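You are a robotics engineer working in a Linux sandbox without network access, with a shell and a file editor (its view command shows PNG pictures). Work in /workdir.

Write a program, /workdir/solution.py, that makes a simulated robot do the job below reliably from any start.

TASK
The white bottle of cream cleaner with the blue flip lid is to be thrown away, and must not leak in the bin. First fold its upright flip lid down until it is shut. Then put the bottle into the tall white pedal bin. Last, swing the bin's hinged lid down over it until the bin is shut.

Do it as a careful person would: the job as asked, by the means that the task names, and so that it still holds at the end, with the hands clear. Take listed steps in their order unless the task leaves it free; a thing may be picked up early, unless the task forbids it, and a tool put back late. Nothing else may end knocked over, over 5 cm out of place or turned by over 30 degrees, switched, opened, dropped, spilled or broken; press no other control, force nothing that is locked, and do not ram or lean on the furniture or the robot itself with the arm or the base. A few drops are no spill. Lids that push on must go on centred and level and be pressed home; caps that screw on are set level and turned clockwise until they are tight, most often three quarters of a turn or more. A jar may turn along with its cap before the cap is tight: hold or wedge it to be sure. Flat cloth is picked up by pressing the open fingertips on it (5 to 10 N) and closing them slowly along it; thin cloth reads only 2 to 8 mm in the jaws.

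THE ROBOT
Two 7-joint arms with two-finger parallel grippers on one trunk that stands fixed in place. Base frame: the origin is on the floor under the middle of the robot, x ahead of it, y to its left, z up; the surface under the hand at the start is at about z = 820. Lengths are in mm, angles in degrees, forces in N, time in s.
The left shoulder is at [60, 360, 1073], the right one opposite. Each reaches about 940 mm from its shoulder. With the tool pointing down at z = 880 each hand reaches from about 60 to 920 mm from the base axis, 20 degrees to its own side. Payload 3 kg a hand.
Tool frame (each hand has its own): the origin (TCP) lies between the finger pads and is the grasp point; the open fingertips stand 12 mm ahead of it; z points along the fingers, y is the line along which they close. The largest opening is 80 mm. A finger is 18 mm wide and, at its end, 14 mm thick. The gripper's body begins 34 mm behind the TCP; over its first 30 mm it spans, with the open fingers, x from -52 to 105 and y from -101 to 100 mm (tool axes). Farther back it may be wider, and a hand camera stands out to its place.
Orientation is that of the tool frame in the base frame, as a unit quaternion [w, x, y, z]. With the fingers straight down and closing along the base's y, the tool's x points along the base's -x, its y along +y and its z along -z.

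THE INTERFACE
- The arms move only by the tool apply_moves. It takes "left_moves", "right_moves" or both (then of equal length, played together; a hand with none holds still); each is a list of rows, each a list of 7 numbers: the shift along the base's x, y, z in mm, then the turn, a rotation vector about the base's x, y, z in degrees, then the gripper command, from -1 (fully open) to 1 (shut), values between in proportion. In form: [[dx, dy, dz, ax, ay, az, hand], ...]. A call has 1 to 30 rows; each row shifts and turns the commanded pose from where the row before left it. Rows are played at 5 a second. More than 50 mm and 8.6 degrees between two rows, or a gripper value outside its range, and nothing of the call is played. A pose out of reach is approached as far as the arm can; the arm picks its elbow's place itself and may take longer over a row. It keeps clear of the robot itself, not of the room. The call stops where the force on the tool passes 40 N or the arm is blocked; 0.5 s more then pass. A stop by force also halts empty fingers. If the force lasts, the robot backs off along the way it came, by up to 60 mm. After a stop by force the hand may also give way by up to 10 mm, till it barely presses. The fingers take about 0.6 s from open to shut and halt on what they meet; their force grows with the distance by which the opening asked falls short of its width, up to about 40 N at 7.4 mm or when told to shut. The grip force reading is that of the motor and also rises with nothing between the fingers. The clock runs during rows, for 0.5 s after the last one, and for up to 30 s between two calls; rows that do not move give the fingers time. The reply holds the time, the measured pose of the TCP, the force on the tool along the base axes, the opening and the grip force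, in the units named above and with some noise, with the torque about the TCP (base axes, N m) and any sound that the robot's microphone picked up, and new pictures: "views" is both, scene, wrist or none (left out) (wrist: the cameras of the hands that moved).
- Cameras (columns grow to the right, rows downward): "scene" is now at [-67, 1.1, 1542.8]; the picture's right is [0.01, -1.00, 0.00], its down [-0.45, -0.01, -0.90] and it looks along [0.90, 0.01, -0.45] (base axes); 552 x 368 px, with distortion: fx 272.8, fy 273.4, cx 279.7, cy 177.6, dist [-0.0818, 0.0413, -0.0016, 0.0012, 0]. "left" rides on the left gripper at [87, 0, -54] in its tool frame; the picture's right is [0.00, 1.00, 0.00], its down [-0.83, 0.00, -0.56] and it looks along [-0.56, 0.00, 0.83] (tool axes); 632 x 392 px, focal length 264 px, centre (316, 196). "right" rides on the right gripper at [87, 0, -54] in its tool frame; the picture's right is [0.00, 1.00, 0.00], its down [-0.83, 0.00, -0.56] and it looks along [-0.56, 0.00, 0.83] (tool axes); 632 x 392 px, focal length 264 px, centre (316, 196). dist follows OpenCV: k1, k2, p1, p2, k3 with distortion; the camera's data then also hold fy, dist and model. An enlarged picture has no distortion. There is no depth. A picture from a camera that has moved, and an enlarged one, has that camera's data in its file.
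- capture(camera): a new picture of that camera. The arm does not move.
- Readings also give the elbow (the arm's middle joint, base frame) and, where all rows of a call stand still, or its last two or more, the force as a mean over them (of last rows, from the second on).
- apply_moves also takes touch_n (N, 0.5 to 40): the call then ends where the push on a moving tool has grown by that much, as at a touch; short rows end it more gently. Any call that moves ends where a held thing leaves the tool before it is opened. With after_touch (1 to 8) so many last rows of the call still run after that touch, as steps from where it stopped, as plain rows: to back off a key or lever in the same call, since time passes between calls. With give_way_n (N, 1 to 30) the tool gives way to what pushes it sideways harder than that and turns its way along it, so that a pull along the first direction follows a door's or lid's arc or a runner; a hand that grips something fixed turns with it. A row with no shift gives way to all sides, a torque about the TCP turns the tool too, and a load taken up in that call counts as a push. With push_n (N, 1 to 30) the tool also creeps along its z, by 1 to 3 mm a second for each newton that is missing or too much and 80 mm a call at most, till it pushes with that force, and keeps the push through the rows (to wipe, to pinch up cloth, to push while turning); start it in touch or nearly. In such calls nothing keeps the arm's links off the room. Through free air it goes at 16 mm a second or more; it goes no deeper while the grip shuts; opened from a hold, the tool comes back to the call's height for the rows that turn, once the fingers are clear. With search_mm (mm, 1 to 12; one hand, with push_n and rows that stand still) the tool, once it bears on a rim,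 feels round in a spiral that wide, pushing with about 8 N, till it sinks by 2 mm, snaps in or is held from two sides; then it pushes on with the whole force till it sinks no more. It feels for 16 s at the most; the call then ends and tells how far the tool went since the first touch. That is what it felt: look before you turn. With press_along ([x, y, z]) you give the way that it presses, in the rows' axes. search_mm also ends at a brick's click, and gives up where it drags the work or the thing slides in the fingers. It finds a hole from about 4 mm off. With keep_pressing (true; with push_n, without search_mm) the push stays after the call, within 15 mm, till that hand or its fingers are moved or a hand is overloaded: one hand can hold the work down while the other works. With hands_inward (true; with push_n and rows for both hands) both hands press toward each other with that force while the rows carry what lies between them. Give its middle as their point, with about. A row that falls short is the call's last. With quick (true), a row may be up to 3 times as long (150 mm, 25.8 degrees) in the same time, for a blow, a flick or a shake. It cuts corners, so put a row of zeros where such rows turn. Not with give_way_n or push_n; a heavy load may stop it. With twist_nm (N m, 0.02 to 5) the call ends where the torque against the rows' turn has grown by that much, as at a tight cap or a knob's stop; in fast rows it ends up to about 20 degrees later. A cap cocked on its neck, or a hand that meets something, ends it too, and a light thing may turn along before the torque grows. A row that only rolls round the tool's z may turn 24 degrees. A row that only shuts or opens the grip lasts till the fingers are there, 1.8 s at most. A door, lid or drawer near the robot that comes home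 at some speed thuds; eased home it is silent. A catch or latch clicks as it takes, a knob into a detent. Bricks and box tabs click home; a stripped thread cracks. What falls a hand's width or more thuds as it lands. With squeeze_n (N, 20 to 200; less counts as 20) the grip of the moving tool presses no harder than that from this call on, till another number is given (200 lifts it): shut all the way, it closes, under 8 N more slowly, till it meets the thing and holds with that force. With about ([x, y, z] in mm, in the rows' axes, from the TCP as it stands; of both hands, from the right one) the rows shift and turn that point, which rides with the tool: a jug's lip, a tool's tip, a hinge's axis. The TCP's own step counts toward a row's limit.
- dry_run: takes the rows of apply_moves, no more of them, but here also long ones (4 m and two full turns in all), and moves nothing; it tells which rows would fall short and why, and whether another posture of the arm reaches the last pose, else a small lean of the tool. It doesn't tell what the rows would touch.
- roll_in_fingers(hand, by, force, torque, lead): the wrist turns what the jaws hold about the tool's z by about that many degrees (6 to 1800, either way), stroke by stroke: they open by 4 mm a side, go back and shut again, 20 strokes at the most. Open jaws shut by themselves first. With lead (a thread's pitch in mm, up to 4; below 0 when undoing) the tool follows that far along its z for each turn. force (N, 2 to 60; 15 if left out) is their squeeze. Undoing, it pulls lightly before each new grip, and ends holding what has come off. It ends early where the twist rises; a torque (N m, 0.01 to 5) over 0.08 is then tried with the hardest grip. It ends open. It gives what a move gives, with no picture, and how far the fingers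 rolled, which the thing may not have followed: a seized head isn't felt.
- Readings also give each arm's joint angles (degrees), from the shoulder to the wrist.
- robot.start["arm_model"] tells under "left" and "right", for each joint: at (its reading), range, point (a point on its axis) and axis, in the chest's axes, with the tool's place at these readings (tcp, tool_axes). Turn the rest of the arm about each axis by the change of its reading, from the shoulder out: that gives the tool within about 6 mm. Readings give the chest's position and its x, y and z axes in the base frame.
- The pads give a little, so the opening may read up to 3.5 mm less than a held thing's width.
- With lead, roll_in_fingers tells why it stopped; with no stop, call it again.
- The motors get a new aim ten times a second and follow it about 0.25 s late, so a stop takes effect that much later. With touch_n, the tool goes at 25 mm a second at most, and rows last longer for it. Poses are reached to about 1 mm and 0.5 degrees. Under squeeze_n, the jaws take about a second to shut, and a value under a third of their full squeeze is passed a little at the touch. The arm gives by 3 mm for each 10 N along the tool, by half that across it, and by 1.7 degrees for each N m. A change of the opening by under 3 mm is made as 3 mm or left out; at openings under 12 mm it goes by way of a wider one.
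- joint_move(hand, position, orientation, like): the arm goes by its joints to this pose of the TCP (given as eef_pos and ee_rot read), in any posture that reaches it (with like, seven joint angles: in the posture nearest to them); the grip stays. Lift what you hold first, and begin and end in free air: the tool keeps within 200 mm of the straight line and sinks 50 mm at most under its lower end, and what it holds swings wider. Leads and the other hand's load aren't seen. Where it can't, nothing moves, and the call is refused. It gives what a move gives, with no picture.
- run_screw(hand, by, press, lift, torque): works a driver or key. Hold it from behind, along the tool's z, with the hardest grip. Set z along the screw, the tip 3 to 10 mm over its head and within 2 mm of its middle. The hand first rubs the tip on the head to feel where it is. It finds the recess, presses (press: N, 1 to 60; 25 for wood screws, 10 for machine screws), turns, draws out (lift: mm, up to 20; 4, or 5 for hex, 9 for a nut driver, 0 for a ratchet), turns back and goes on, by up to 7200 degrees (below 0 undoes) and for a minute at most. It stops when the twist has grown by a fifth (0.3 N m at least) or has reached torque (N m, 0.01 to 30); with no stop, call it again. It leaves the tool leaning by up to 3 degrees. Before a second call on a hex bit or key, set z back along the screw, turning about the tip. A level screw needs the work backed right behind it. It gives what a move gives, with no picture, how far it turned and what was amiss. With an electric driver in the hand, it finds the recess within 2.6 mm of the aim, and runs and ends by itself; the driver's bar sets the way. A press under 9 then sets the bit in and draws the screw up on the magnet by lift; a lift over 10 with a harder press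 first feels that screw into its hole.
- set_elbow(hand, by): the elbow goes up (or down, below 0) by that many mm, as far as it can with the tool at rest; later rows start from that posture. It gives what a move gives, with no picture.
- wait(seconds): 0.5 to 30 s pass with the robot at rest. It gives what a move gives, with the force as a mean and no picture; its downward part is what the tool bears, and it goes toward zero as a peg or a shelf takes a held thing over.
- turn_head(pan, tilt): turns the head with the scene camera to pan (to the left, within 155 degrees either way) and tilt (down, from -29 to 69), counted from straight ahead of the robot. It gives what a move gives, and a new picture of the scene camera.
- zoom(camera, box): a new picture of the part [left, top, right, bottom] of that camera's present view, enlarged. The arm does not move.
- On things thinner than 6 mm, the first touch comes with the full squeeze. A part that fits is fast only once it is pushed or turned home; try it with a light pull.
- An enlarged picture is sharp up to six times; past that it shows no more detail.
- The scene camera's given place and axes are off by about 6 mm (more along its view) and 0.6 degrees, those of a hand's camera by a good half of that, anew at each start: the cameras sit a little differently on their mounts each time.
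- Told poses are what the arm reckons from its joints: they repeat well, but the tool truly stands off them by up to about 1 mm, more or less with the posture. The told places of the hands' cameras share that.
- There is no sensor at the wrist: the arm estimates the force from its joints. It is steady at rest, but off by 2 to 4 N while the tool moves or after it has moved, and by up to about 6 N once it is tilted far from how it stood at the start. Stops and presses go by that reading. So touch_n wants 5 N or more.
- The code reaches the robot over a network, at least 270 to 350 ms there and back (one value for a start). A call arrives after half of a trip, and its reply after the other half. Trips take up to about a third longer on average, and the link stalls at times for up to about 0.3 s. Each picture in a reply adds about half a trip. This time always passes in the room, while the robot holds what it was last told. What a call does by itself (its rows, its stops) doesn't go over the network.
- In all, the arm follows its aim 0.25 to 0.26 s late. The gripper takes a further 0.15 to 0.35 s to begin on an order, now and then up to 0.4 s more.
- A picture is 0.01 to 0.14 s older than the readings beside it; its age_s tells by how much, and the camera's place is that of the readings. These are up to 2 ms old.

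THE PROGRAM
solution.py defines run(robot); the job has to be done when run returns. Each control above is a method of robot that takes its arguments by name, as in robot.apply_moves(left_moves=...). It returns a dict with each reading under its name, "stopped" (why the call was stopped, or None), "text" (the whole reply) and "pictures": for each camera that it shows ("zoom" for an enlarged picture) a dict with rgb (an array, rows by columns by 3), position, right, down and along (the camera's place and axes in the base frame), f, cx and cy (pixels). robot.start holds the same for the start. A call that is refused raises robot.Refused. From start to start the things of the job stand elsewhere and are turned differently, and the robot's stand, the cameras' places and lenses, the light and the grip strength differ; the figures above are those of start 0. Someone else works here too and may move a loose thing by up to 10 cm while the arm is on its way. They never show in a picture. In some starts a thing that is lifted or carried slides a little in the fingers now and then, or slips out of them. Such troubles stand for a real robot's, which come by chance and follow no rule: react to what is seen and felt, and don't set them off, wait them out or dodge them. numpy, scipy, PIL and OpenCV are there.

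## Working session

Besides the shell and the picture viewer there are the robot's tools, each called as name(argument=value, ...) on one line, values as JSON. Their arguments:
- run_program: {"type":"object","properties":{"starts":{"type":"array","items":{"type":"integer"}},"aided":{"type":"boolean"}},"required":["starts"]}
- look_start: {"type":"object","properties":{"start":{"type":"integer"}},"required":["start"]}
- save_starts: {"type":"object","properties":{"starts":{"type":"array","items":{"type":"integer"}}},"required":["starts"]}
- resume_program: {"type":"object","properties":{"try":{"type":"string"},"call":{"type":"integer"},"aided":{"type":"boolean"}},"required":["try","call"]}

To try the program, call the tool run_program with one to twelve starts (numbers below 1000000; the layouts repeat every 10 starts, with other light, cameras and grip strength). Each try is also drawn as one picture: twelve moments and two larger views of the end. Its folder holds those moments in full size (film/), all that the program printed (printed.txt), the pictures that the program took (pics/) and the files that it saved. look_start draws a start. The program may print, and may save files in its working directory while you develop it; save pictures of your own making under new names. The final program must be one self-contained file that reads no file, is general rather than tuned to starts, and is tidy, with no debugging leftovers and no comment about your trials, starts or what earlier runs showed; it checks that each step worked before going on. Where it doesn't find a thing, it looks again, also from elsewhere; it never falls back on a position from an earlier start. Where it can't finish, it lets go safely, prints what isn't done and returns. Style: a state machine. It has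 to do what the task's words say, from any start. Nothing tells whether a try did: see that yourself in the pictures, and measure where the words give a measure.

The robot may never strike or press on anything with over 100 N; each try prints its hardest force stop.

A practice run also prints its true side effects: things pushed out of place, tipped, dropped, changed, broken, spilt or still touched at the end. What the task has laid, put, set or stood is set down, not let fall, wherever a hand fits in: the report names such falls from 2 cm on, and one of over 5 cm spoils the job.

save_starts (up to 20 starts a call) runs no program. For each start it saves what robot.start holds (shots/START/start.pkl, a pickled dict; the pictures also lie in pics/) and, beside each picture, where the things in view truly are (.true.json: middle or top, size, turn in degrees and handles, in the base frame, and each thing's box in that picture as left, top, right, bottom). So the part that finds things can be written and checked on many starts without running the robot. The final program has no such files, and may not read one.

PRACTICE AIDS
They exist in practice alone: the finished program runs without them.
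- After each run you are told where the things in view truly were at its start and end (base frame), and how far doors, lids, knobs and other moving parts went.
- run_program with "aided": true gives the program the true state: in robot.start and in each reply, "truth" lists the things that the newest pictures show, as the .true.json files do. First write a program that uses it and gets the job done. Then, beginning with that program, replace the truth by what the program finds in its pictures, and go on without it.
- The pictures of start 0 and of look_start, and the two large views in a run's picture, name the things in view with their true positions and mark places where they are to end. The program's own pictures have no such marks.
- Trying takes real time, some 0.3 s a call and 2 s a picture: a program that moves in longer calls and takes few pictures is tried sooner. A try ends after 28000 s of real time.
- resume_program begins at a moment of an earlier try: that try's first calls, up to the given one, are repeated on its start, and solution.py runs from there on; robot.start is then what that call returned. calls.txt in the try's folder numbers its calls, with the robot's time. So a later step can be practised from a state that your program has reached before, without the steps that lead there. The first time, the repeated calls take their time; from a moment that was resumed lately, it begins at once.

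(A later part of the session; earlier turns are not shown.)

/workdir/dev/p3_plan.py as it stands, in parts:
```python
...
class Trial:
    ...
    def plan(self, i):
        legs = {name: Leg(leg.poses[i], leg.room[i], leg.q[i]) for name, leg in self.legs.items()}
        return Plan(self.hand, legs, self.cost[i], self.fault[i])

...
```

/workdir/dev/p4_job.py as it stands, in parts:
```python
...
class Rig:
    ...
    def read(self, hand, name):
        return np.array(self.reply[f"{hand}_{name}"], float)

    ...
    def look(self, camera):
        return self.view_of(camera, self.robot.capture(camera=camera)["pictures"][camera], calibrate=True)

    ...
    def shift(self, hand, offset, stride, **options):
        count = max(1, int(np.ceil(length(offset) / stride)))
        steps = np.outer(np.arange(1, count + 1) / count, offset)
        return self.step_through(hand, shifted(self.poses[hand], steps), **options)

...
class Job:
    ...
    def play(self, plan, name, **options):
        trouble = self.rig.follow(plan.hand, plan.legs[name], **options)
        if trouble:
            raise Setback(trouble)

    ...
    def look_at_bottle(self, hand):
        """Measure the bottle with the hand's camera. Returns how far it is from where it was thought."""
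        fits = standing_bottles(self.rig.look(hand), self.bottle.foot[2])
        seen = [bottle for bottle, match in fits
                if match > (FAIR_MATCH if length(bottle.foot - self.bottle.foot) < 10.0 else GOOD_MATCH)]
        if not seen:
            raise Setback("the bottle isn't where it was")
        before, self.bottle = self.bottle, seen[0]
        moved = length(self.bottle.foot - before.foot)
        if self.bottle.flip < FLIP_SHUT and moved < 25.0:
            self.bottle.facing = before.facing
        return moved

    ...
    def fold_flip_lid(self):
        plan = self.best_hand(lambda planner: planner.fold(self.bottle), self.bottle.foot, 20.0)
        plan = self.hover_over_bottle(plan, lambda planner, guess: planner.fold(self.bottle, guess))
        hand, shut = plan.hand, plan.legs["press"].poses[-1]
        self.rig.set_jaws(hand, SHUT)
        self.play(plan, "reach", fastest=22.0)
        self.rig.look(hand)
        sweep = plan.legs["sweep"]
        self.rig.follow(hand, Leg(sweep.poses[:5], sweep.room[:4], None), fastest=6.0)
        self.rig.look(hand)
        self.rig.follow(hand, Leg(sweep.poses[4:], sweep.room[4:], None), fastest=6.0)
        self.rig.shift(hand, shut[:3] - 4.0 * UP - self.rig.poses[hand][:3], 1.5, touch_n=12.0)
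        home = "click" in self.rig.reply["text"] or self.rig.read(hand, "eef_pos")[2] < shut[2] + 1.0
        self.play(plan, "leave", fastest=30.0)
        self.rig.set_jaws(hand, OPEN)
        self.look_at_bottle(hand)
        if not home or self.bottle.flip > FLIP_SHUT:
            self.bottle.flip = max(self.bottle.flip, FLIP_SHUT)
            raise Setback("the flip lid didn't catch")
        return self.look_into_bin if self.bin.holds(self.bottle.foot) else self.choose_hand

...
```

```bash
cd /workdir/dev; cat p2_vision.py
```

```text
# ======================================================================================
# Vision
# ======================================================================================

CAMERA_PLACE = np.array([87.0, 0.0, -54.0])
CAMERA_VIEW = np.array([-0.56, 0.0, 0.83])
GOOD_MATCH, FAIR_MATCH = 0.84, 0.7
FLIP_SHUT = 20.0


class View:
    """A picture and its camera. shade is the logarithm of the brightness, blue the blueness."""

    def __init__(self, picture):
        self.rgb, self.position = np.asarray(picture["rgb"]), np.array(picture["position"], float)
        self.axes = np.array([picture[axis] for axis in ("right", "down", "along")], float).T
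        self.focus = np.array([picture["f"], picture.get("fy") or picture["f"]], float)
        self.middle = np.array([picture["cx"], picture["cy"]], float)
        self.lens = np.array(picture["dist"] if picture.get("dist") is not None else np.zeros(5), float)
        grey = cv2.cvtColor(self.rgb, cv2.COLOR_RGB2GRAY).astype(np.float32)
        self.shade = np.log(cv2.GaussianBlur(grey, (0, 0), 0.6) + 12.0)
        white = np.median(self.rgb[(grey >= np.median(grey)) & (grey < 240.0)], axis=0) + 1.0
        balanced = self.rgb * (white.mean() / white)
        red, _, blue = cv2.split(cv2.GaussianBlur(balanced.astype(np.float32), (0, 0), 0.6))
        excess, window = blue - red, np.ones((5, 5))
        hue = (excess / (blue + red + 12.0) - 0.12) / 0.12
        unblurred = (excess / (abs(cv2.dilate(excess, window)) + 1.0) - 0.45) / 0.25
        self.blue = np.clip(np.minimum(hue, cv2.morphologyEx(unblurred, cv2.MORPH_CLOSE, window)), -1.0, 1.0)

    def scale(self, points):
        """Pixels per mm at the points."""
        return self.focus[0] / np.maximum((points - self.position) @ self.axes[:, 2], 1.0)

    def project(self, points):
        local = (points - self.position) @ self.axes
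        x, y = np.moveaxis(np.clip(local[..., :2] / np.maximum(local[..., 2:], 1.0), -3.0, 3.0), -1, 0)
        k1, k2, p1, p2, _ = self.lens
        r2 = x * x + y * y
        gain = 1.0 + k1 * r2 + k2 * r2 * r2
        bent = [x * gain + 2 * p1 * x * y + p2 * (r2 + 2 * x * x),
                y * gain + 2 * p2 * x * y + p1 * (r2 + 2 * y * y)]
        return np.stack(bent, axis=-1) * self.focus + self.middle

    def rays(self, pixels):
        pixels = np.asarray(pixels, float)
        flat = cv2.undistortPoints(((pixels - self.middle) / self.focus).reshape(-1, 1, 2), np.eye(3), self.lens)
        return unit(np.column_stack([flat[:, 0], np.ones(len(flat))]) @ self.axes.T).reshape(pixels.shape[:-1] + (3,))

    def on_level(self, pixels, z):
        """Where the pixels' rays meet a level plane."""
        rays = self.rays(pixels)
        return self.position + rays * (z - self.position[2]) / np.minimum(rays[..., 2:], -1e-3)

    def sample(self, points, image=None):
        """An image's values where the points appear, NaN outside the picture."""
        pixels = np.moveaxis(self.project(points) - 0.5, -1, 0)[::-1]
        return ndimage.map_coordinates(self.shade if image is None else image, pixels, order=1, cval=np.nan)

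    def contrast(self, bright, dark, softness=0.6):
        """Near 1 where a bright point is much brighter than its dark one, near -1 if it is darker."""
        return np.nan_to_num(np.tanh((self.sample(bright) - self.sample(dark)) / softness))


def grid(*ticks):
    return np.stack(np.meshgrid(*ticks, indexing="ij"), axis=-1).reshape(-1, len(ticks))


def climb(score, start, reach, step, rounds=4):
    """The best settings and their score: on a grid round a start, then on ever finer ones."""
    best, reach, step = (np.array(v, float) for v in (start, reach, step))
    counts = np.ceil(reach / step)
    for _ in range(rounds + 1):
        tries = best + step * grid(*(np.arange(-n, n + 1) for n in counts))
        scores = np.concatenate([score(tries[i:i + 2000]) for i in range(0, len(tries), 2000)])
        best, step, counts = tries[scores.argmax()], step / 2, np.minimum(counts, 2)
    return best, scores.max()


def find_camera_place(view, axes, opening):
    """Where a hand's camera sits in the tool frame, and how sure that is, from the black finger pads."""
    points, normals = [], []
    for start, end, normal, count in (((9.4, 8.5, 9.2), (9.4, 8.5, -4.6), (0, 1, 0), 10),
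                                      ((9.4, 8.4, -4.6), (-9.3, 8.4, -4.6), (0, 1, 0), 10),
                                      ((9.4, 8.5, 9.2), (9.4, 2.0, 9.2), (0, 0, 1), 5),
                                      ((-9.3, 8.4, -4.6), (-9.3, 3.0, -4.6), (-1, 0, 0), 5)):
        line = np.linspace(start, end, count + 2)[1:-1] + [0.0, opening / 2, 0.0]
        for mirror in ([1, 1, 1], [1, -1, 1]):
            points.append(line * mirror)
            normals.append(np.tile(normal, (count, 1)) * mirror)
    points, normals = np.vstack(points), np.vstack(normals) @ axes.T

    def score(width, softness):
        def of(places):
            seen = view.position + (points - places[:, None]) @ axes.T
            return view.contrast(seen + width * normals, seen - width * normals, softness).mean(axis=1)
        return of

    place, _ = climb(score(1.5, 0.4), CAMERA_PLACE, [13.0, 10.0, 15.0], [1.3] * 3, rounds=0)
    return climb(score(0.6, 0.8), place, [3.0] * 3, [0.6] * 3, rounds=2)


# ---- The bin ----

RING_RADIUS, RING_HEIGHT = 118.6, 347.0


def mouth_contrast(view, feet):
    """How much darker than its white wall the opening of a bin at each place would be."""
    mouth = np.vstack([heading(np.arange(0.0, 360.0, a)) * r for a, r in ((120, 30), (45, 65), (22.5, 92))])
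    inside = view.sample(feet[:, None] + mouth + BIN_RIM * UP)
    sides, heights = grid([-50.0, -25.0, 0.0, 25.0, 50.0], [70.0, 150.0, 230.0, 300.0]).T
    front = heading(bearing(view.position - feet)[:, None] + sides) * BIN_RADIUS
    wall = view.sample(feet[:, None] + front + np.outer(heights, UP))
    return np.percentile(wall, 20, axis=1) - np.percentile(inside, 85, axis=1)


def find_open_bin(view):
    """The foot of a tall white can with a dark opening, roughly, or None."""
    feet = grid(np.arange(250.0, 1100.0, 14.0), np.arange(-650.0, 650.0, 10.0), [COUNTER_Z])
    score = np.nan_to_num(mouth_contrast(view, feet))
    if score.max() < 0.6:
        return None
    good = (score > 0.85 * score.max()) & (length(feet - feet[score.argmax()]) < 80.0)
    return feet[good].mean(axis=0)


def ring_contrast(view, feet, angles, width):
    """How well the thin bright ring on a bin's rim shows at each bearing."""
    out, middle = heading(angles), feet[..., None, :] + RING_HEIGHT * UP
    ring, inner, outer = (view.sample(middle + (RING_RADIUS + k * width) * out) for k in (0, -1, 1))
    return np.nan_to_num(np.tanh((ring - inner) / 2.0) + np.tanh((ring - outer) / 2.0))


def fit_rim(view, foot, reach, depth):
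    """The bin's foot from its ring, searched across the line of sight and along it, and the ring's contrast."""
    sight = unit(foot + RING_HEIGHT * UP - view.position)
    across = unit(np.cross(sight, view.axes[:, 1]))
    axes = np.array([across, np.cross(sight, across), sight])
    dark = np.vstack([heading(np.arange(0.0, 360.0, 20.0)) * r + BIN_RIM * UP for r in (95.0, 107.0)])

    def rough(shifts):
        feet = foot + shifts @ axes
        inside = np.nan_to_num(view.sample(feet[:, None] + dark), nan=5.0).mean(axis=1)
        return ring_contrast(view, feet, np.arange(0.0, 360.0, 10.0), 6.0).mean(axis=1) - 0.2 * inside

    def fine(shifts):
        return ring_contrast(view, foot + shifts @ axes, np.arange(0.0, 360.0, 3.0), 3.0).mean(axis=1)

    stride = 0.018 * length(foot + RING_HEIGHT * UP - view.position)
    shift, _ = climb(rough, np.zeros(3), [reach, reach, depth], [2.0, 2.0, stride], rounds=1)
    shift, quality = climb(fine, shift, [2.0, 2.0, stride], [0.7, 0.7, stride / 3], rounds=3)
    return foot + shift @ axes, quality


def lid_outline(view, bin_):
    """How well the round edge of the bin's lid shows."""
    points = bin_.on_lid(LID_RADIUS * (heading(np.arange(-150.0, 151.0, 10.0)) + [1.0, 0.0, 0.0]))
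    aside = 4.0 * unit(np.cross(np.gradient(points, axis=0), points - view.position))
    return abs(view.contrast(points + aside, points - aside, 0.2)).mean()


def fit_hinge(view, foot, lid):
    """The hinge's bearing, from the gap that its block makes in the ring and from the lid's edge."""
    spread = np.outer([1.0, -1.0], [1.0, 2.5, 4.0, 7.0, 10.0, 14.0]).ravel()

    def score(hinges):
        ends = hinges + 16.5 * np.sign(spread)
        beside, within = (foot + RING_HEIGHT * UP + RING_RADIUS * heading(ends + k * spread) for k in (1, -1))
        outlines = [lid_outline(view, Bin(foot, hinge, lid)) for hinge in hinges[:, 0]]
        return view.contrast(beside, within).mean(axis=1) + 0.5 * np.array(outlines)

    return climb(score, [0.0], [180.0], [2.0], rounds=2)[0][0]


def fit_lid(view, bin_):
    """How far the lid is open. Left to itself it either stands near its stop or lies on the rim."""
    angles = np.arange(LID_OPEN, 60.0, -4.0)
    outlines = [lid_outline(view, replace(bin_, lid=lid)) for lid in angles]
    covered = mouth_contrast(view, bin_.foot[None])[0] < 0.1
    if covered and lid_outline(view, replace(bin_, lid=0.0)) > max(0.35, *outlines):
        return 0.0
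    return angles[np.argmax(outlines - 0.02 * (LID_OPEN - angles).clip(0.0, 8.0))]


def bin_has_stayed(before, now, bin_):
    """Whether the bin's rim or its foot shows where it did. An arm may hide one of them."""
    round_it = BIN_RADIUS * heading(bearing(now.position - bin_.foot) + np.arange(-90.0, 91.0, 15.0))
    for heights in ((-5.0, 50.0), (BIN_RIM - 25.0, BIN_RIM + 25.0)):
        pixels = now.project(np.vstack([bin_.foot + round_it + z * UP for z in heights]))
        (left, top), (right, bottom) = np.maximum(pixels.min(axis=0), 8).astype(int), pixels.max(axis=0).astype(int)
        scores = cv2.matchTemplate(now.shade[top - 8:bottom + 8, left - 8:right + 8],
                                   before.shade[top:bottom, left:right], cv2.TM_CCOEFF_NORMED)
        _, score, _, place = cv2.minMaxLoc(scores)
        if score > 0.6 and length(np.array(place) - 8.0) < 1.5:
            return True
    return False


# ---- The bottle ----


class CapPatch:
    """The blue of a view round a point, redrawn at 1 px a mm square to the line of sight."""

    HALF = 80

    def __init__(self, view, centre):
        self.eye, self.range = view.position, length(centre - view.position)
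        sight = unit(centre - view.position)
        across = unit(np.cross(view.axes[:, 1], sight))
        self.axes = np.array([across, np.cross(sight, across), sight]).T
        ticks = np.arange(-self.HALF, self.HALF + 1.0)
        points = centre + grid(ticks, ticks)[:, ::-1] @ self.axes[:, :2].T
        blue = np.nan_to_num(view.sample(points, view.blue)).reshape(len(ticks), -1)
        self.blue = np.where(ndimage.binary_fill_holes(blue > 0.0), np.maximum(blue, 0.1), blue)  # glare

    def draw(self, bottle):
        canvas = np.zeros(self.blue.shape, np.uint8)
        for part in bottle.blue_parts():
            local = (part - self.eye) @ self.axes
            pixels = local[:, :2] * self.range / local[:, 2:] + self.HALF
            cv2.fillConvexPoly(canvas, cv2.convexHull(np.round(16 * pixels).astype(np.int32)), 255, cv2.LINE_AA, 4)
        return canvas.astype(np.float32) / 255.0

    def covered(self, bottle):
        """Blue area less other area under the cap's silhouette."""
        return float(np.vdot(self.draw(bottle), self.blue))

    def slide(self, bottle):
        """The bottle moved, at its height, to where its silhouette covers most blue."""
        left, top, width, height = cv2.boundingRect((shape := self.draw(bottle)).astype(np.uint8))
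        if width == 0:
            return 0.0, bottle
        scores = cv2.matchTemplate(self.blue, shape[top:top + height, left:left + width], cv2.TM_CCORR)
        _, score, _, (x, y) = cv2.minMaxLoc(scores)
        ray = bottle.cap - self.eye + self.axes[:, :2] @ [x - left, y - top]
        cap = self.eye + ray * (bottle.cap - self.eye)[2] / min(ray[2], -1.0)
        return score, replace(bottle, foot=bottle.foot + cap - bottle.cap)

    def match(self, bottle):
        """From 0 to 1: how well the silhouette agrees with the blue in and next to it."""
        shape, blue = self.draw(bottle) > 0.5, self.blue > 0.0
        near = cv2.dilate(shape.astype(np.uint8), np.ones((17, 17))) > 0
        return (shape & blue).sum() / max((shape | blue & near).sum(), 1)


def fit_cap(view, guess):
    """The standing bottle whose cap and flip lid best explain the blue near a guess, and the match."""
    patch = CapPatch(view, guess.cap)
    shapes = [replace(guess, facing=facing, flip=flip) for facing in np.arange(0.0, 360.0, 20.0)
              for flip in (0.0, 25.0, 60.0, 100.0, 140.0)]
    ranked = sorted(map(patch.slide, shapes), key=lambda pair: -pair[0])[:12]
    ranked = sorted((patch.slide(bottle) for _, bottle in ranked), key=lambda pair: -pair[0])[:3]
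    patch = CapPatch(view, ranked[0][1].cap)

    def bottle_of(x, y, facing, flip):
        return Bottle(np.array([x, y, guess.foot[2]]), facing, float(np.clip(flip, 0.0, 150.0)))

    fits = []
    for _, bottle in ranked:
        start = np.array([*bottle.foot[:2], bottle.facing, bottle.flip])
        fits.append(optimize.minimize(
            lambda settings: -patch.covered(bottle_of(*settings)), start, method="Nelder-Mead",
            options=dict(initial_simplex=start + np.vstack([np.zeros(4), np.diag([2.0, 2.0, 10.0, 12.0])]),
                         xatol=0.3, fatol=1.0, maxfev=200)))
    bottle = bottle_of(*min(fits, key=lambda fit: fit.fun).x)
    return bottle, patch.match(bottle)


def blue_spots(view, level):
    """Where blue spots of about a cap's size would lie at a height."""
    strong = (view.blue > 0.8).astype(np.uint8)
    count, labels, _, middles = cv2.connectedComponentsWithStats(cv2.dilate(strong, np.ones((3, 3))))
    places = view.on_level(middles + 0.5, level)
    areas = np.bincount(labels[strong > 0], minlength=count) / view.scale(places) ** 2
    near = (places[:, 0] > 150.0) & (places[:, 0] < 1150.0) & (abs(places[:, 1]) < 750.0)
    return places[near & (areas > 150.0) & (areas < 9000.0)]


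def standing_bottles(view, ground):
    """(bottle, match) for each blue spot taken as a cap above the ground, the best first."""
    fits = [fit_cap(view, Bottle(spot - CAP_TOP * UP, 0.0, 0.0)) for spot in blue_spots(view, ground + CAP_TOP)]
    return sorted(fits, key=lambda fit: -fit[1])


class Counter:
    """A map of how far each spot of the counter is from things and from the counter's edge."""

    CELL, HALF = 4.0, 110

    def __init__(self, view, bottle):
        self.corner = bottle.foot - self.CELL * self.HALF * np.array([1.0, 1.0, 0.0])
        ticks = self.CELL * np.arange(2 * self.HALF + 1)
        points = (self.corner + grid(ticks, ticks, [0.0])).reshape(len(ticks), -1, 3)
        smooth = cv2.GaussianBlur(view.shade, (0, 0), 0.7)
        slope = np.hypot(cv2.Sobel(smooth, -1, 1, 0), cv2.Sobel(smooth, -1, 0, 1)) / 8.0
        shade, edges = view.sample(points, smooth), ~(view.sample(points, slope) < 0.04)

        away = unit((bottle.foot - view.position) * [1.0, 1.0, 0.0])
        behind, aside = (points - bottle.foot) @ away, abs((points - bottle.foot) @ np.cross(UP, away))
        dark = shade < np.nanpercentile(shade[np.hypot(behind, aside) < 150.0], 70) - 0.6
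        blocked = (edges & (np.hypot(behind - 30.0, aside) > 100.0)) | (dark & ((aside > 55.0) | (behind < -45.0)))
        labels, _ = ndimage.label(blocked)
        blocked &= np.bincount(labels.ravel())[labels] > 12
        self.room = self.CELL * ndimage.distance_transform_edt(~np.pad(blocked[1:-1, 1:-1], 1, constant_values=True))

    def room_at(self, points):
        cells = np.moveaxis((points - self.corner)[..., :2] / self.CELL, -1, 0)
        return ndimage.map_coordinates(self.room, cells, order=1)

    def shortfall(self, start, spots):
        """By how much the room falls short for sliding the bottle to each spot and standing it there."""
        way = start + np.linspace(0.0, 1.0, 17)[:, None, None] * (spots - start)
        room = self.room_at(way)
        return np.maximum(np.minimum(room[0] - 6.0, 42.0) - room, 0.0).max(axis=0) + np.maximum(52.0 - room[-1], 0.0)
```

```bash
cd /workdir/dev; cat p3_plan.py; cat d_log.py d_drop.py d_stop.py d_resume.py; cat vlib.py
```

```text
# ======================================================================================
# Path planning
# ======================================================================================

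OPEN, SHUT, TAB_GAP = 80.0, 0.0, 38.0
TIP_CORNERS = np.array([(x, y, 12.0) for x in (-9.0, 9.0) for y in (-14.0, 14.0)])
PAD_CORNERS = np.array([(x, 0.0, z) for x in (-9.0, 9.0) for z in (-3.0, 8.0)])


def rest_pose(hand):
    return make_pose([300.0, 430.0 * SIDE[hand], 1300.0], 0.0)


def leaning(position, yaw, lean_x, lean_y):
    return make_pose(position, yaw) + np.stack([0.0 * yaw] * 4 + [lean_x, lean_y], axis=-1)


def backed(pose, distance):
    """The pose drawn back along the fingers."""
    return shifted(pose, -np.asarray(distance)[..., None] * pose_axes(pose)[..., 2])


@dataclass
class Room:
    """What an arm has to keep clear of. other: spheres [x, y, z, r] round the other arm."""
    bin: Bin
    bottle: Bottle
    other: np.ndarray

    def distance(self, points, floor):
        """To the robot itself, and to the walls, shelves and clutter that a counter has."""
        x, y, z = np.moveaxis(points, -1, 0)
        behind = x - self.bin.foot[0]
        other = length(points[..., None, :] - self.other[:, :3]) - self.other[:, 3]
        return np.minimum.reduce([
            z - floor, 345.0 - behind, 650.0 - abs(y), other.min(axis=-1),
            box_distance(260.0 - behind, 1500.0 - z), np.hypot(x + 80.0, y) - 100.0])


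@dataclass
class Leg:
    """A stretch of a plan: close-set poses, the room that is left at each, the last posture."""
    poses: np.ndarray
    room: np.ndarray
    q: np.ndarray

    @staticmethod
    def joined(legs):
        return Leg(np.vstack([legs[0].poses[:1]] + [leg.poses[1:] for leg in legs]),
                   np.concatenate([leg.room for leg in legs]), legs[-1].q)

    def back_from(self, pose):
        """The way from a pose on this leg back to its beginning."""
        count = max(1, length(self.poses - pose).argmin())
        return Leg(self.poses[count::-1], self.room[:count][::-1], None)


@dataclass
class Plan:
    hand: str
    legs: dict
    cost: float
    fault: float
    settings: np.ndarray = None

    @property
    def feasible(self):
        return self.fault < 0.5

    @property
    def rank(self):
        return self.cost + 30.0 * self.fault


class Trial:
    """Many candidate moves of one arm, played through in thought.

    fault adds up what makes a move impossible, cost what makes it less good.
    """

    def __init__(self, planner, count):
        self.chain, self.room, self.hand = planner.chain, planner.room, planner.hand
        self.q, self.pose = np.tile(planner.q, (count, 1)), np.tile(planner.pose, (count, 1))
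        self.cost, self.fault, self.legs = np.zeros(count), np.zeros(count), {}
        self.load = None

    def plan(self, i):
        legs = {name: Leg(leg.poses[i], leg.room[i], leg.q[i]) for name, leg in self.legs.items()}
        return Plan(self.hand, legs, self.cost[i], self.fault[i])

    def pick_up(self, foot, facing):
        """From here on the bottle rides with the tool, as spheres."""
        offsets = np.array([heading(facing + 90.0) * side + UP * z for z, sides in
                            ((18, (-19, 0, 19)), (65, (-19, 19)), (120, (-19, 19))) for side in sides])
        self.load = ((foot - self.pose[:, :3])[:, None] + offsets) @ pose_axes(self.pose)

    def clearance(self, axes, jaws, near, lid):
        """How far the arm, the fingers and the load are from everything but what is near."""
        def placed(local):
            return self.pose[:, None, :3] + local @ axes.swapaxes(1, 2)

        fingers = [(x, side * (jaws / 2 + 7.0), z)
                   for x in (-3.0, 3.0) for side in (-1, 1) for z in (5.0, -10.0, -25.0)]
        points = np.concatenate([self.chain.body(self.q), placed(np.array(fingers))], axis=1)
        radii = np.concatenate([self.chain.radii, np.full(len(fingers), 7.0)])
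        floor = COUNTER_Z + (-20.0 if near == "counter" else 135.0)
        gaps = np.minimum(self.room.distance(points, floor),
                          self.room.bin.distance(points, lid, with_tab=near != "tab"))
        if self.room.bottle and self.load is None and near not in ("bottle", "counter"):
            gaps = np.minimum(gaps, self.room.bottle.distance(points))
        gap = (gaps - radii).min(axis=1)
        if self.load is not None:
            gap = np.minimum(gap, self.room.bin.distance(placed(self.load)).min(axis=1) - 24.0)
        return gap

    def judge_posture(self, short):
        """How many degrees are left to the joints' stops and to the stretched elbow and wrist."""
        spare = np.degrees(np.minimum(self.q - self.chain.low, self.chain.high - self.q)).min(axis=1)
        elbow, wrist = np.degrees(abs(self.q[:, [3, 5]])).T
        return np.minimum.reduce([spare, 2.0 * (elbow - 34.0), 10.0 + wrist]) - np.maximum(short - 3.0, 0.0)

    def jump(self, goal, jaws=OPEN):
        """Get to a pose without asking what is in the way: a route is found afterwards."""
        start = self.pose
        for k in np.linspace(0.0, 1.0, 9)[1:]:
            self.pose = start + k * (goal - start)
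            self.q, _ = self.chain.follow(self.q, self.pose[:, :3], pose_axes(self.pose))
        self.cost += 0.004 * length((goal - start)[:, :3]) + 0.02 * length((goal - start)[:, 3:])
        self.go("start", [goal], need=10.0, want=25.0, jaws=jaws, near="bottle")

    def go(self, name, goals, need, want, jaws=OPEN, near=None, lids=None, step=30.0):
        """Follow straight lines through the goals. need and want are clearances."""
        poses, rooms, spare = [self.pose], [], []
        for i, goal in enumerate(goals):
            start = self.pose
            size = np.maximum(length((goal - start)[:, :3]) / step, length((goal - start)[:, 3:]) / 12.0)
            count = max(1, int(np.ceil(np.percentile(size, 85))))
            self.cost += 0.004 * step * size
            for k in np.arange(1, count + 1) / count:
                self.pose = start + k * (goal - start)
                axes = pose_axes(self.pose)
                self.q, short = self.chain.follow(self.q, self.pose[:, :3], axes)
                lid = None if lids is None else lids[i] + k * (lids[i + 1] - lids[i])
                poses.append(self.pose)
                rooms.append(self.clearance(axes, jaws, near, lid))
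                spare.append(self.judge_posture(short))
        room, spare = np.min(rooms, axis=0), np.min(spare, axis=0)
        self.fault += np.maximum(need - room, 0.0) + np.maximum(5.0 - spare, 0.0)
        self.cost += 20.0 * np.clip((want - room) / (want - need), 0.0, 1.0) ** 2
        self.cost += 10.0 * np.clip((25.0 - spare) / 20.0, 0.0, 1.0) ** 2
        self.legs[name] = Leg(np.stack(poses, axis=1), np.stack(rooms, axis=1), self.q)


class Planner:
    """Finds the moves of one arm by trying many and varying the best."""

    def __init__(self, hand, chain, q, pose, room, rng):
        self.hand, self.chain, self.q, self.pose, self.room, self.rng = hand, chain, q, pose, room, rng

    def search(self, build, ranges, rounds=5, size=160, guess=None):
        low, high = np.array(ranges, float).T
        samples = self.rng.uniform(low, high, (2 * size, len(low)))
        if guess is not None:
            guess = np.clip(guess, low, high)
            samples[:size] = guess + (samples[:size] - guess) * self.rng.random((size, 1)) ** 2
            samples[0] = guess
        for k in range(rounds):
            trial = Trial(self, len(samples))
            build(trial, *samples.T)
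            order = np.argsort(trial.cost + 30.0 * trial.fault)
            elite = samples[order[:size // 10]]
            a, b, c = elite[(self.rng.random((3, size)) ** 2 * len(elite)).astype(int)]
            chance = self.rng.random(a.shape)
            children = np.where(chance > 0.7, b, a + 0.3 * (b - c))
            spread = (high - low) * 0.25 * 0.25 ** (k / rounds) * self.rng.random((size, 1))
            children += self.rng.normal(size=a.shape) * spread * (chance < 3.0 / len(low))
            samples = np.vstack([elite, np.clip(children, low, high)])
        return replace(trial.plan(order[0]), settings=elite[0])

    def outward(self, point):
        return bearing(point - self.chain.shoulder)

    def route(self, goal, jaws=OPEN, posture=None):
        """Through free air to a pose, by way of two points beside the straight line."""
        ends = Trial(self, 2)
        ends.pose = np.array([self.pose, goal])
        ends.q = np.array([self.q, self.q if posture is None else posture])
        tightest = ends.clearance(pose_axes(ends.pose), jaws, None, None).min()
        need, want = min(12.0, tightest - 3.0), min(45.0, tightest + 5.0)

        def build(trial, *offsets):
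            vias = [self.pose + k * (goal - self.pose) + np.stack(offset, axis=-1)
                    for k, offset in ((0.25, offsets[:6]), (0.75, offsets[6:]))]
            trial.go("route", vias + [np.broadcast_to(goal, trial.pose.shape)], need, want, jaws, step=45.0)
            if posture is not None:
                trial.cost += 0.3 * np.degrees(abs(trial.q - posture)).max(axis=1)

        direct = Trial(self, 1)
        build(direct, *np.zeros((12, 1)))
        if direct.fault[0] == 0.0 and direct.legs["route"].room.min() > want - 10.0:
            return direct.plan(0)
        ranges = [(-280, 120), (-250, 250), (-100, 250), (-50, 50), (-20, 20), (-30, 20)] * 2
        return self.search(build, ranges, guess=np.zeros(12))

    def view_of_bin(self):
        """A pose from which the hand's camera looks steeply down on the bin's rim."""
        target = self.room.bin.foot + BIN_RIM * UP
        back = heading(self.room.bin.hinge)

        def build(trial, yaw, lean_x, lean_y, distance):
            pose = leaning(target, yaw, lean_x, lean_y)
            axes = pose_axes(pose)
            view = axes @ CAMERA_VIEW
            trial.jump(shifted(pose, -axes @ CAMERA_PLACE - view * distance[:, None]))
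            trial.cost += 30.0 * (1.0 + view[:, 2]) + 0.03 * distance
            trial.cost += 0.5 * np.maximum(45.0 - trial.legs["start"].room[:, 0], 0.0)
            trial.fault += np.maximum(-distance * (view @ back) - 40.0, 0.0)

        out = self.outward(target)
        return self.search(build, [(out - 110, out + 110), (-25, 25), (-30, 15), (235, 340)], rounds=4)

    def fold(self, bottle, guess=None):
        """Push the flip lid over its hinge with the shut fingertips and press it home.

        The bottle tips easily, so it is always the tips' foremost corner that meets the lid,
        far from the hinge, and never a side of a finger that could wedge on the lid's edge.
        """
        facing = heading(bottle.facing)
        pivot = bottle.foot - CAP_RADIUS * facing + FLIP_PIVOT * UP
        angles = np.linspace(max(bottle.flip, 90.0) + 8.0, 18.0, 8)

        def lid_axes(angle):
            c, s, _ = heading(angle)
            return c * facing + s * UP, c * UP - s * facing

        def build(trial, yaw, lean_x, lean_y):
            pose = leaning(pivot, yaw, lean_x, lean_y)
            axes = pose_axes(pose)
            corners = TIP_CORNERS @ axes.swapaxes(1, 2)

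            def touching(angle):
                (along, top), (_, normal) = lid_axes(angle), lid_axes(min(angle, 90.0))
                weights = np.exp(-corners @ lid_axes(np.interp(angle, [18.0, 90.0], [0.0, 90.0]))[1] / 3.0)
                contact = (weights[..., None] * corners).sum(axis=1) / weights.sum(axis=1)[:, None]
                contact -= np.outer(contact @ normal - (corners @ normal).min(axis=1), normal)
                target = np.interp(angle, [18.0, 60.0], [27.0, 32.0]) * along + FLIP_THICKNESS * top
                return shifted(pose, target + 10.0 * min(along @ facing, 0.0) * facing - contact)

            behind, hover = shifted(touching(angles[0]), -10.0 * facing), backed(touching(0.0), 85.0)
            trial.jump(hover)
            for name, goals in (("reach", [shifted(behind, 42.0 * UP), behind]), ("sweep", map(touching, angles)),
                                ("press", [touching(0.0)]), ("leave", [hover])):
                trial.go(name, goals, need=4.0, want=18.0, jaws=SHUT, near="bottle")
            overhang = -np.degrees(np.arcsin(axes[..., 2] @ facing))
            trial.fault += np.maximum(overhang - 12.0, 0.0)
            trial.cost += 0.02 * (lean_x ** 2 + lean_y ** 2) + 0.3 * np.maximum(overhang, 0.0)

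        out = self.outward(pivot)
        return self.search(build, [(out - 140, out + 140), (-25, 25), (-32, 20)], guess=guess)

    @staticmethod
    def take(trial, foot, facing, yaw, tilt):
        """Come down on the cap and hold it, if possible with the jaws beside the flip lid's tab."""
        grip = make_pose(foot + np.outer(GRIP_HEIGHT + 0.12 * abs(tilt), UP), yaw, tilt)
        trial.jump(backed(grip, 105.0))
        trial.go("reach", [grip], need=4.0, want=18.0, near="bottle")
        trial.cost += 8.0 * np.sin(np.radians(yaw - facing)) ** 8 + 0.01 * tilt ** 2
        trial.pick_up(foot, facing)
        return grip

    def carry(self, bottle, counter=None, guess=None, rounds=12):
        """Lift the bottle by its cap over the rim and lower it to the bin's floor.

        With a map of the counter, the search also picks the free spot to take the bottle from.
        """
        bin_ = self.room.bin
        over_rim = BIN_RIM + GRIP_HEIGHT

        def build(trial, spot_x, spot_y, yaw, tilt, lift, bend_x, bend_y, bend_z, side, wide, rise, top_yaw,
                  top_tilt, inward, top, end_yaw, entry_tilt, entry_x, entry_y, end_x, end_y):
            def at(offset, height, yaw, extra_tilt):
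                return make_pose(bin_.foot + offset + np.outer(height, UP), yaw, tilt + extra_tilt)

            def near_middle(x, y):
                return (x + 1.2 * tilt)[:, None] * heading(end_yaw) + y[:, None] * heading(end_yaw + 90.0)

            foot = bottle.foot + np.stack([spot_x, spot_y, 0.0 * tilt], axis=-1)
            if counter:
                trial.fault += counter.shortfall(bottle.foot, foot)
                trial.cost += 0.01 * length(foot - bottle.foot)
            grip = self.take(trial, foot, bottle.facing, yaw, tilt)
            lifted = shifted(grip, np.outer(lift, UP))
            outside = at(wide[:, None] * heading(side), over_rim + rise, top_yaw, top_tilt)
            bend = shifted((lifted + outside) / 2, np.stack([bend_x, bend_y, bend_z], axis=-1))
            inside = at(inward[:, None] * heading(side), over_rim + top, top_yaw, top_tilt)
            entry = at(near_middle(entry_x, entry_y), BIN_RIM - 5.0 + 0.0 * tilt, end_yaw, entry_tilt)
            end = at(near_middle(end_x, end_y), grip[:, 2] - bottle.foot[2] + BIN_FLOOR, end_yaw, 0.0)
            held = 2.0 * CAP_RADIUS
            trial.go("lift", [lifted], need=4.0, want=18.0, jaws=held)
            trial.go("over", [bend, outside, inside], need=8.0, want=24.0, jaws=held)
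            trial.go("lower", [entry, end], need=4.0, want=13.0, jaws=held)
            trial.cost += 0.4 * np.maximum((bin_.foot - end[:, :3]) @ heading(bin_.hinge) - 15.0, 0.0)
            trial.cost += 0.02 * top_tilt ** 2 + 0.04 * np.maximum(120.0 - lift, 0.0)
            over_floor = np.minimum(foot[:, 0], bin_.foot[0] - 50.0) - np.minimum(bend[:, 0], outside[:, 0])
            trial.cost += 0.05 * np.maximum(over_floor, 0.0)
            trial.load = None
            trial.go("leave", [entry, backed(entry, 75.0)], need=2.0, want=6.0, near="bottle", step=60.0)

        reach, out = self.outward(bottle.foot), self.outward(bin_.foot)
        sides = [180.0, out + 180.0, bearing(bin_.foot - bottle.foot) + 180.0]
        shift = 320.0 if counter else 0.0
        return self.search(build, [
            (-shift / 2, shift / 2), (-shift, shift), (reach - 120, reach + 120), (-4, 16), (20, 250),
            (-170, 30), (-100, 100), (0, 110), (min(sides) - 10, max(sides) + 10), (150, 230), (0, 50),
            (out - 80, out + 80), (-3, 13), (20, 120), (15, 50), (out - 70, out + 70), (-8, 8),
            (-5, 25), (-5, 5), (-5, 25), (-5, 5)], rounds, guess=guess)

    def move_over(self, bottle, spot, guess=None):
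        """Carry the bottle just above the counter to another spot."""
        def build(trial, yaw, tilt, twist):
            grip = self.take(trial, bottle.foot, bottle.facing, yaw, tilt)
            end = shifted(grip, spot - bottle.foot) + np.outer(twist, [0, 0, 0, 1, 0, 0])
            held = 2.0 * CAP_RADIUS
            trial.go("lift", [shifted(grip, 14.0 * UP)], need=4.0, want=18.0, jaws=held)
            trial.go("lower", [shifted(end, 14.0 * UP), end], need=6.0, want=18.0, jaws=held)
            trial.load = None
            trial.go("leave", [backed(end, 105.0)], need=4.0, want=18.0, near="bottle")

        reach = self.outward(bottle.foot)
        return self.search(build, [(reach - 130, reach + 130), (-5, 35), (-70, 70)], guess=guess)

    def shut_bin(self):
        """Take the lid's edge between the parted jaws and ease it down, at last by its tab.

        The upper finger pushes the lid off its stop, then the lower one bears it. The hand's
        direction is given in the lid's axes, for the start and for the end of the swing.
        """
        bin_ = self.room.bin
        lids = np.append(np.linspace(bin_.lid, 8.0, 9), 0.0)

        def overlap(pad, axes):
            r, a, _ = np.moveaxis(pad[:, None] + PAD_CORNERS @ axes.swapaxes(1, 2), -1, 0)
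            on_tab = np.minimum(TAB_END - r, TAB_HALF_WIDTH - abs(a))
            return np.maximum(on_tab, LID_RADIUS - np.hypot(r - LID_RADIUS, a)).max(axis=1)

        def build(trial, side, deeper, aside, *angles):
            side = np.where(side < 0, -1.0, 1.0)
            poses, ways_out, overlaps = [], [], []
            for lid in lids:
                k = lid / bin_.lid
                entry, pitch, roll = (side * (k * a + (1 - k) * b) for a, b in zip(angles[:3], angles[3:]))
                out, top = heading(entry), np.outer(side, UP)
                axes = np.stack([np.cross(out, top), top, -out], axis=-1)
                axes = axes @ turn(np.outer(pitch, [1, 0, 0])) @ turn(np.outer(roll, UP))
                gap = axes[..., 1] * side[:, None] * TAB_GAP
                lower_pad = np.stack([TAB_END - 4.5 - k * deeper, (18.0 + k * k * aside) * out[:, 1],
                                      np.full(len(side), -12.0)], axis=-1)
                overlaps += [overlap(lower_pad + gap, axes)] * int(lid > 50.0)
                overlaps += [overlap(lower_pad, axes)] * int(lid < 85.0)
                pose = pose_of(bin_.on_lid(lower_pad + gap / 2 - 3.0 * axes[..., 2], lid), bin_.lid_axes(lid) @ axes)
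                previous = poses[-1][:, 3] if poses else self.outward(bin_.pivot)
                pose[:, 3] = previous + wrap(pose[:, 3] - previous)
                poses.append(pose)
                ways_out.append(out @ bin_.lid_axes(lid).T)
            close = dict(need=2.0, want=7.0, near="tab")
            trial.jump(shifted(poses[0], 70.0 * ways_out[0]))
            trial.go("reach", poses[:1], step=15.0, **close)
            trial.go("swing", poses[1:-1], jaws=TAB_GAP, lids=lids, step=50.0, **close)
            trial.go("settle", poses[-1:], jaws=TAB_GAP, lids=lids[-2:], **close)
            clear = 40.0 * (ways_out[-1] - heading(bin_.hinge))
            trial.go("leave", [shifted(poses[-1], clear)], jaws=TAB_GAP, lids=[0.0, 0.0], **close)
            hold = np.min(overlaps, axis=0)
            trial.fault += np.maximum(9.0 - hold, 0.0)
            trial.cost += 2.0 * np.maximum(13.0 - hold, 0.0) + 0.03 * (abs(deeper - 8.0) + abs(aside))
            trial.cost += 0.006 * sum(a ** 2 for a in angles[1:3] + angles[4:])

        ranges = [(-1, 1), (0, 90), (-15, 90)] + [(-50, 95), (-32, 32), (-25, 25)] * 2
        return self.search(build, ranges, rounds=10)

# ---- dev: logging ----
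import builtins, pickle, time, traceback
np.set_printoptions(precision=1,suppress=True,linewidth=200)
def print(*a):
    with open('log.txt','a') as f: builtins.print(*a,file=f)
TRUTH={}; SHOTS=[]; STATE=['']
def true_bin():
    B=TRUTH['pedal bin']; L=TRUTH['pedal bin lid']
    return Bin(np.array(B['centre'][:2]+[820.]),float(bearing(np.cross(L['axis'],UP))),L['now'])
def true_bottle():
    b=TRUTH['cream cleaner']; f=TRUTH['cream cleaner flip lid']
    return Bottle(np.array(b['centre'][:2]+[b['foot_top_z'][0]]),float(bearing(np.cross(UP,f['axis']))),f['now'])
class Spy:
    def __init__(s,r): s.r=r; s.start=r.start; s.Refused=r.Refused; s.n=0; s.last=r.start; s.note(r.start); s.prev=None
    def note(s,o):
        for t in o.get('truth') or []: TRUTH[t['name']]=t
    def __getattr__(s,name):
        def call(**k):
            o=getattr(s.r,name)(**k); s.n+=1; s.note(o)
            if 'left_eef_pos' in o: s.last=o
            for cam,p in (o.get('pictures') or {}).items():
                SHOTS.append(dict(state=STATE[0],call=s.n,cam=k.get('camera',cam),zoom=cam=='zoom',pic=p,truth={n:t for n,t in TRUTH.items() if 'cream' in n or 'pedal' in n},fresh=[t['name'] for t in o.get('truth') or []],
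                    read={n:v for n,v in s.last.items() if n.startswith(('left_','right_'))}))
            extra=[l for l in o['text'].split('\n') if l.startswith('heard') or 'reach' in l or 'slid' in l]
            if name=='apply_moves':
                h='left' if 'left_moves' in k else 'right'
                print(f"  #{s.n} [{o['t']:.1f}] {h} {len(k[h+'_moves'])}r p",np.array(o[h+'_eef_pos']),'F',o[h+'_wrist_force'],'w',o[h+'_grip_width'],o[h+'_grasp_force'],'q',np.round(o[h+'_joint angles']).astype(int).tolist(),(o['stopped'] or '')[:80],*[e[:150] for e in extra])
            else: print(f"  #{s.n} {name}",k,*extra)
            if 'cream cleaner' in TRUTH and 'pedal bin lid' in TRUTH and 'cream cleaner flip lid' in TRUTH:
                b=TRUTH['cream cleaner']; now=f"bottle {b['centre']} tilt {b['tilt']} flip {TRUTH['cream cleaner flip lid']['now']} bin {TRUTH['pedal bin']['centre'][:2]} {TRUTH['pedal bin']['yaw']} lid {TRUTH['pedal bin lid']['now']}"
                if now!=s.prev: print('        TRUTH',now); s.prev=now
            return o
        return call
def _wrap_plan(name):
    f=getattr(Planner,name)
    def g(self,*a,**k):
        t=time.process_time(); p=f(self,*a,**k)
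        if name!='route' or p.settings is not None: print(f"    plan {name} {p.hand} cost {p.cost:.1f} fault {p.fault:.1f} t {time.process_time()-t:.1f}",' '.join(f'{n}:{l.room.min():.0f}' for n,l in p.legs.items()),'' if name=='route' else np.round(p.settings).astype(int).tolist(), 'q',np.round(np.degrees(list(p.legs.values())[0].q)).astype(int).tolist())
        return p
    setattr(Planner,name,g)
for _n in [n for n in vars(Planner) if not n.startswith('_') and n not in ('search','outward','take')]: _wrap_plan(_n)
def _wrap_state(name):
    f=getattr(Job,name)
    def g(self):
        STATE[0]=name; print('STATE',name)
        try: return f(self)
        finally: print('    EST',*([self.bottle.foot,round(float(self.bottle.facing)),round(float(self.bottle.flip))] if self.bottle else []),'|',*([self.bin.foot,round(float(self.bin.hinge),1),self.bin.lid] if self.bin else []))
    g.__name__=name; setattr(Job,name,g)
_names=list(vars(Job))
for _n in _names[_names.index('draw_back'):]:
    if callable(getattr(Job,_n)) and not _n.startswith('_'): _wrap_state(_n)
_run=run
def run(robot):
    try: _run(Spy(robot))
    except Exception: print(traceback.format_exc()); raise
    finally: pickle.dump(SHOTS,open('shots.pkl','wb'))

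# ---- dev: let the bottle go at a random row of the first carry ----
DROPPED=[]
DROP_RANGE=(5,26)
_step=Rig.step_through
def _dropping(self,hand,poses,**o):
    if STATE[0]=='put_in_bin' and not DROPPED and len(poses)>20 and self.is_holding(hand):
        seed=int(abs(np.sum(self.robot.start['pictures']['scene']['position']))*1000)%100003
        k=int(np.random.default_rng(seed).integers(*DROP_RANGE)); DROPPED.append(k)
        path=np.vstack([self.poses[hand],poses[:k+3]]); axes=pose_axes(path)
        turns=Rotation.from_matrix(axes[1:]@axes[:-1].swapaxes(1,2)).as_rotvec(degrees=True)
        rows=np.column_stack([np.diff(path[:,:3],axis=0),turns,np.where(np.arange(k+3)>=k,-0.15,1.)])
        print('NOTE drop at row',k,'of',len(poses),poses[k][:3])
        self.reply=self.robot.apply_moves(**{hand+'_moves':rows.tolist()}); self.poses[hand]=self.measured_pose(hand,path[-1,3])
        _step(self,hand,self.poses[hand][None]); return 'dropped'
    return _step(self,hand,poses,**o)
Rig.step_through=_dropping

def _stop(self):
    STATE[0]='after'
    v=self.rig.look('scene'); c=np.array(TRUTH['cream cleaner flip lid']['centre']); print('NOTE',TRUTH['cream cleaner'],TRUTH['cream cleaner flip lid'])
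    if c[2]>800: self.rig.zoom(v,c,120.); self.rig.zoom(v,c,240.)
    self.bin=self.bottle=None
for _n in ('find_bottle','shut_bin','fold_flip_lid'):
    def _w(f):
        def g(self): return _stop(self) if DROPPED else f(self)
        g.__name__=f.__name__; return g
    setattr(Job,_n,_w(getattr(Job,_n)))

# ---- dev: resumed starts have no pictures ----
_run2=run
def run(robot):
    robot.start['pictures']={h:robot.capture(camera=h)['pictures'][h] for h in SIDE}
    _run2(robot)
import sys,time,pickle,json,glob,builtins
exec(open('/workdir/dev/p1_base.py').read())
import os
if os.path.exists('/workdir/dev/p2_vision.py'): exec(open('/workdir/dev/p2_vision.py').read())
np.set_printoptions(precision=1,suppress=True,linewidth=190)
def tbin(T):
    B=T['pedal bin']; L=T['pedal bin lid']
    return Bin(np.array(B['centre'][:2]+[820.]),float(bearing(np.cross(L['axis'],UP))),L['now'])
def tbot(T):
    b=T['cream cleaner']; f=T['cream cleaner flip lid']
    return Bottle(np.array(b['centre'][:2]+[b['foot_top_z'][0]]),float(bearing(np.cross(UP,f['axis']))),f['now'])
def shots(pattern='01[34]',**k):
    out=[]
    for f in sorted(glob.glob(f'/workdir/runs/{pattern}*/shots.pkl')):
        for s in pickle.load(open(f,'rb')):
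            s['run']=f.split('/')[-2]
            if all((s[a] in b) if isinstance(b,(tuple,list)) else s[a]==b for a,b in k.items()): out.append(s)
    return out
def starts():
    out=[]
    for s in sorted(int(d) for d in os.listdir('/workdir/shots')):
        d=pickle.load(open(f'/workdir/shots/{s}/start.pkl','rb'))
        T={t['name']:t for t in json.load(open(f'/workdir/shots/{s}/pics/000_scene.true.json'))['things']}
        out.append(dict(pic=d['pictures']['scene'],truth=T,run=f's{s}',call=0,state='start',zoom=False,cam='scene'))
    return out
def sheet(ims,cols,w=None,names=None):
    ims=[np.ascontiguousarray(i if i.ndim==3 else np.dstack([i]*3)).astype('u1') for i in ims]
    if w: ims=[cv2.resize(i,(w,int(i.shape[0]*w/i.shape[1])),interpolation=cv2.INTER_AREA if w<i.shape[1] else cv2.INTER_CUBIC) for i in ims]
    H=max(i.shape[0] for i in ims); W=max(i.shape[1] for i in ims); M=np.zeros((H*((len(ims)+cols-1)//cols),W*cols,3),'u1')
    for k,i in enumerate(ims):
        if names: cv2.putText(i,str(names[k]),(3,12),0,.42,(255,255,0))
        M[k//cols*H:k//cols*H+i.shape[0],k%cols*W:k%cols*W+i.shape[1]]=i
    cv2.imwrite('/workdir/m.png',M[...,::-1])
def nm(s): return f"{s['run']}#{s['call']}"
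def wview(s,place=None):
    h=s['cam']; rd=s['read']; v=View(s['pic'])
    v.tcp=np.array(rd[h+'_eef_pos']); v.R=Rotation.from_quat(np.roll(rd[h+'_ee_rot'],-1)).as_matrix()
    if place is None: place=find_camera_place(v,v.R,rd[h+'_grip_width'])[0]
    v.place=place
    if place is not None: v.position=v.tcp+v.R@place
    return v
def rect(v,pts): return np.nan_to_num(np.dstack([v.sample(pts,v.rgb[...,c].astype(float)) for c in range(3)]))
```

```bash
cd /workdir/dev; python3 - <<'E'
s=open('p4_job.py').read()
old=s[s.index("        self.rig.look(hand)\n        sweep = plan.legs"):s.index("        self.rig.shift(hand, shut[:3] - 4.0")]
s=s.replace(old,'        self.play(plan, "sweep", fastest=6.0)\n')
open('p4_job.py','w').write(s)
E
cat mk.sh; ./mk.sh p1_base.py p2_vision.py p3_plan.py p4_job.py; python3 -c "
import ast;ast.parse(open('/workdir/solution.py').read())"; wc /workdir/solution.py; cat /workdir/res.py
```

```text
#!/bin/bash
cd /workdir/dev; cat "$@" > /workdir/solution.py
 1333  7550 65358 /workdir/solution.py
import sys,glob,re
for d in sorted(glob.glob(f'/workdir/runs/{sys.argv[1]}*')):
    print('==',d.split('/')[-1]); L=open(d+'/log.txt').read().split('\n'); out=[]
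    for l in L:
        if l.startswith('STATE'): out.append('|'+l[6:])
        elif 'TRUTH' in l and '-t' in sys.argv: out.append('\n   '+l.strip()[6:]+'\n')
        elif 'Setback' in l or 'Error' in l or 'NOTE' in l or 'not done' in l.lower(): out.append('\n  !!'+l[:200]+'\n')
        elif 'heard' in l: out.append(l.split()[0]+':'+l.split('heard:')[1].strip()[:20])
        elif re.match(r'\s+plan (carry|shut|fold|move)',l) and '-p' in sys.argv: out.append('\n'+l[:l.index('[')]+'\n')
    print(' '.join(out).replace('\n \n','\n'))
```

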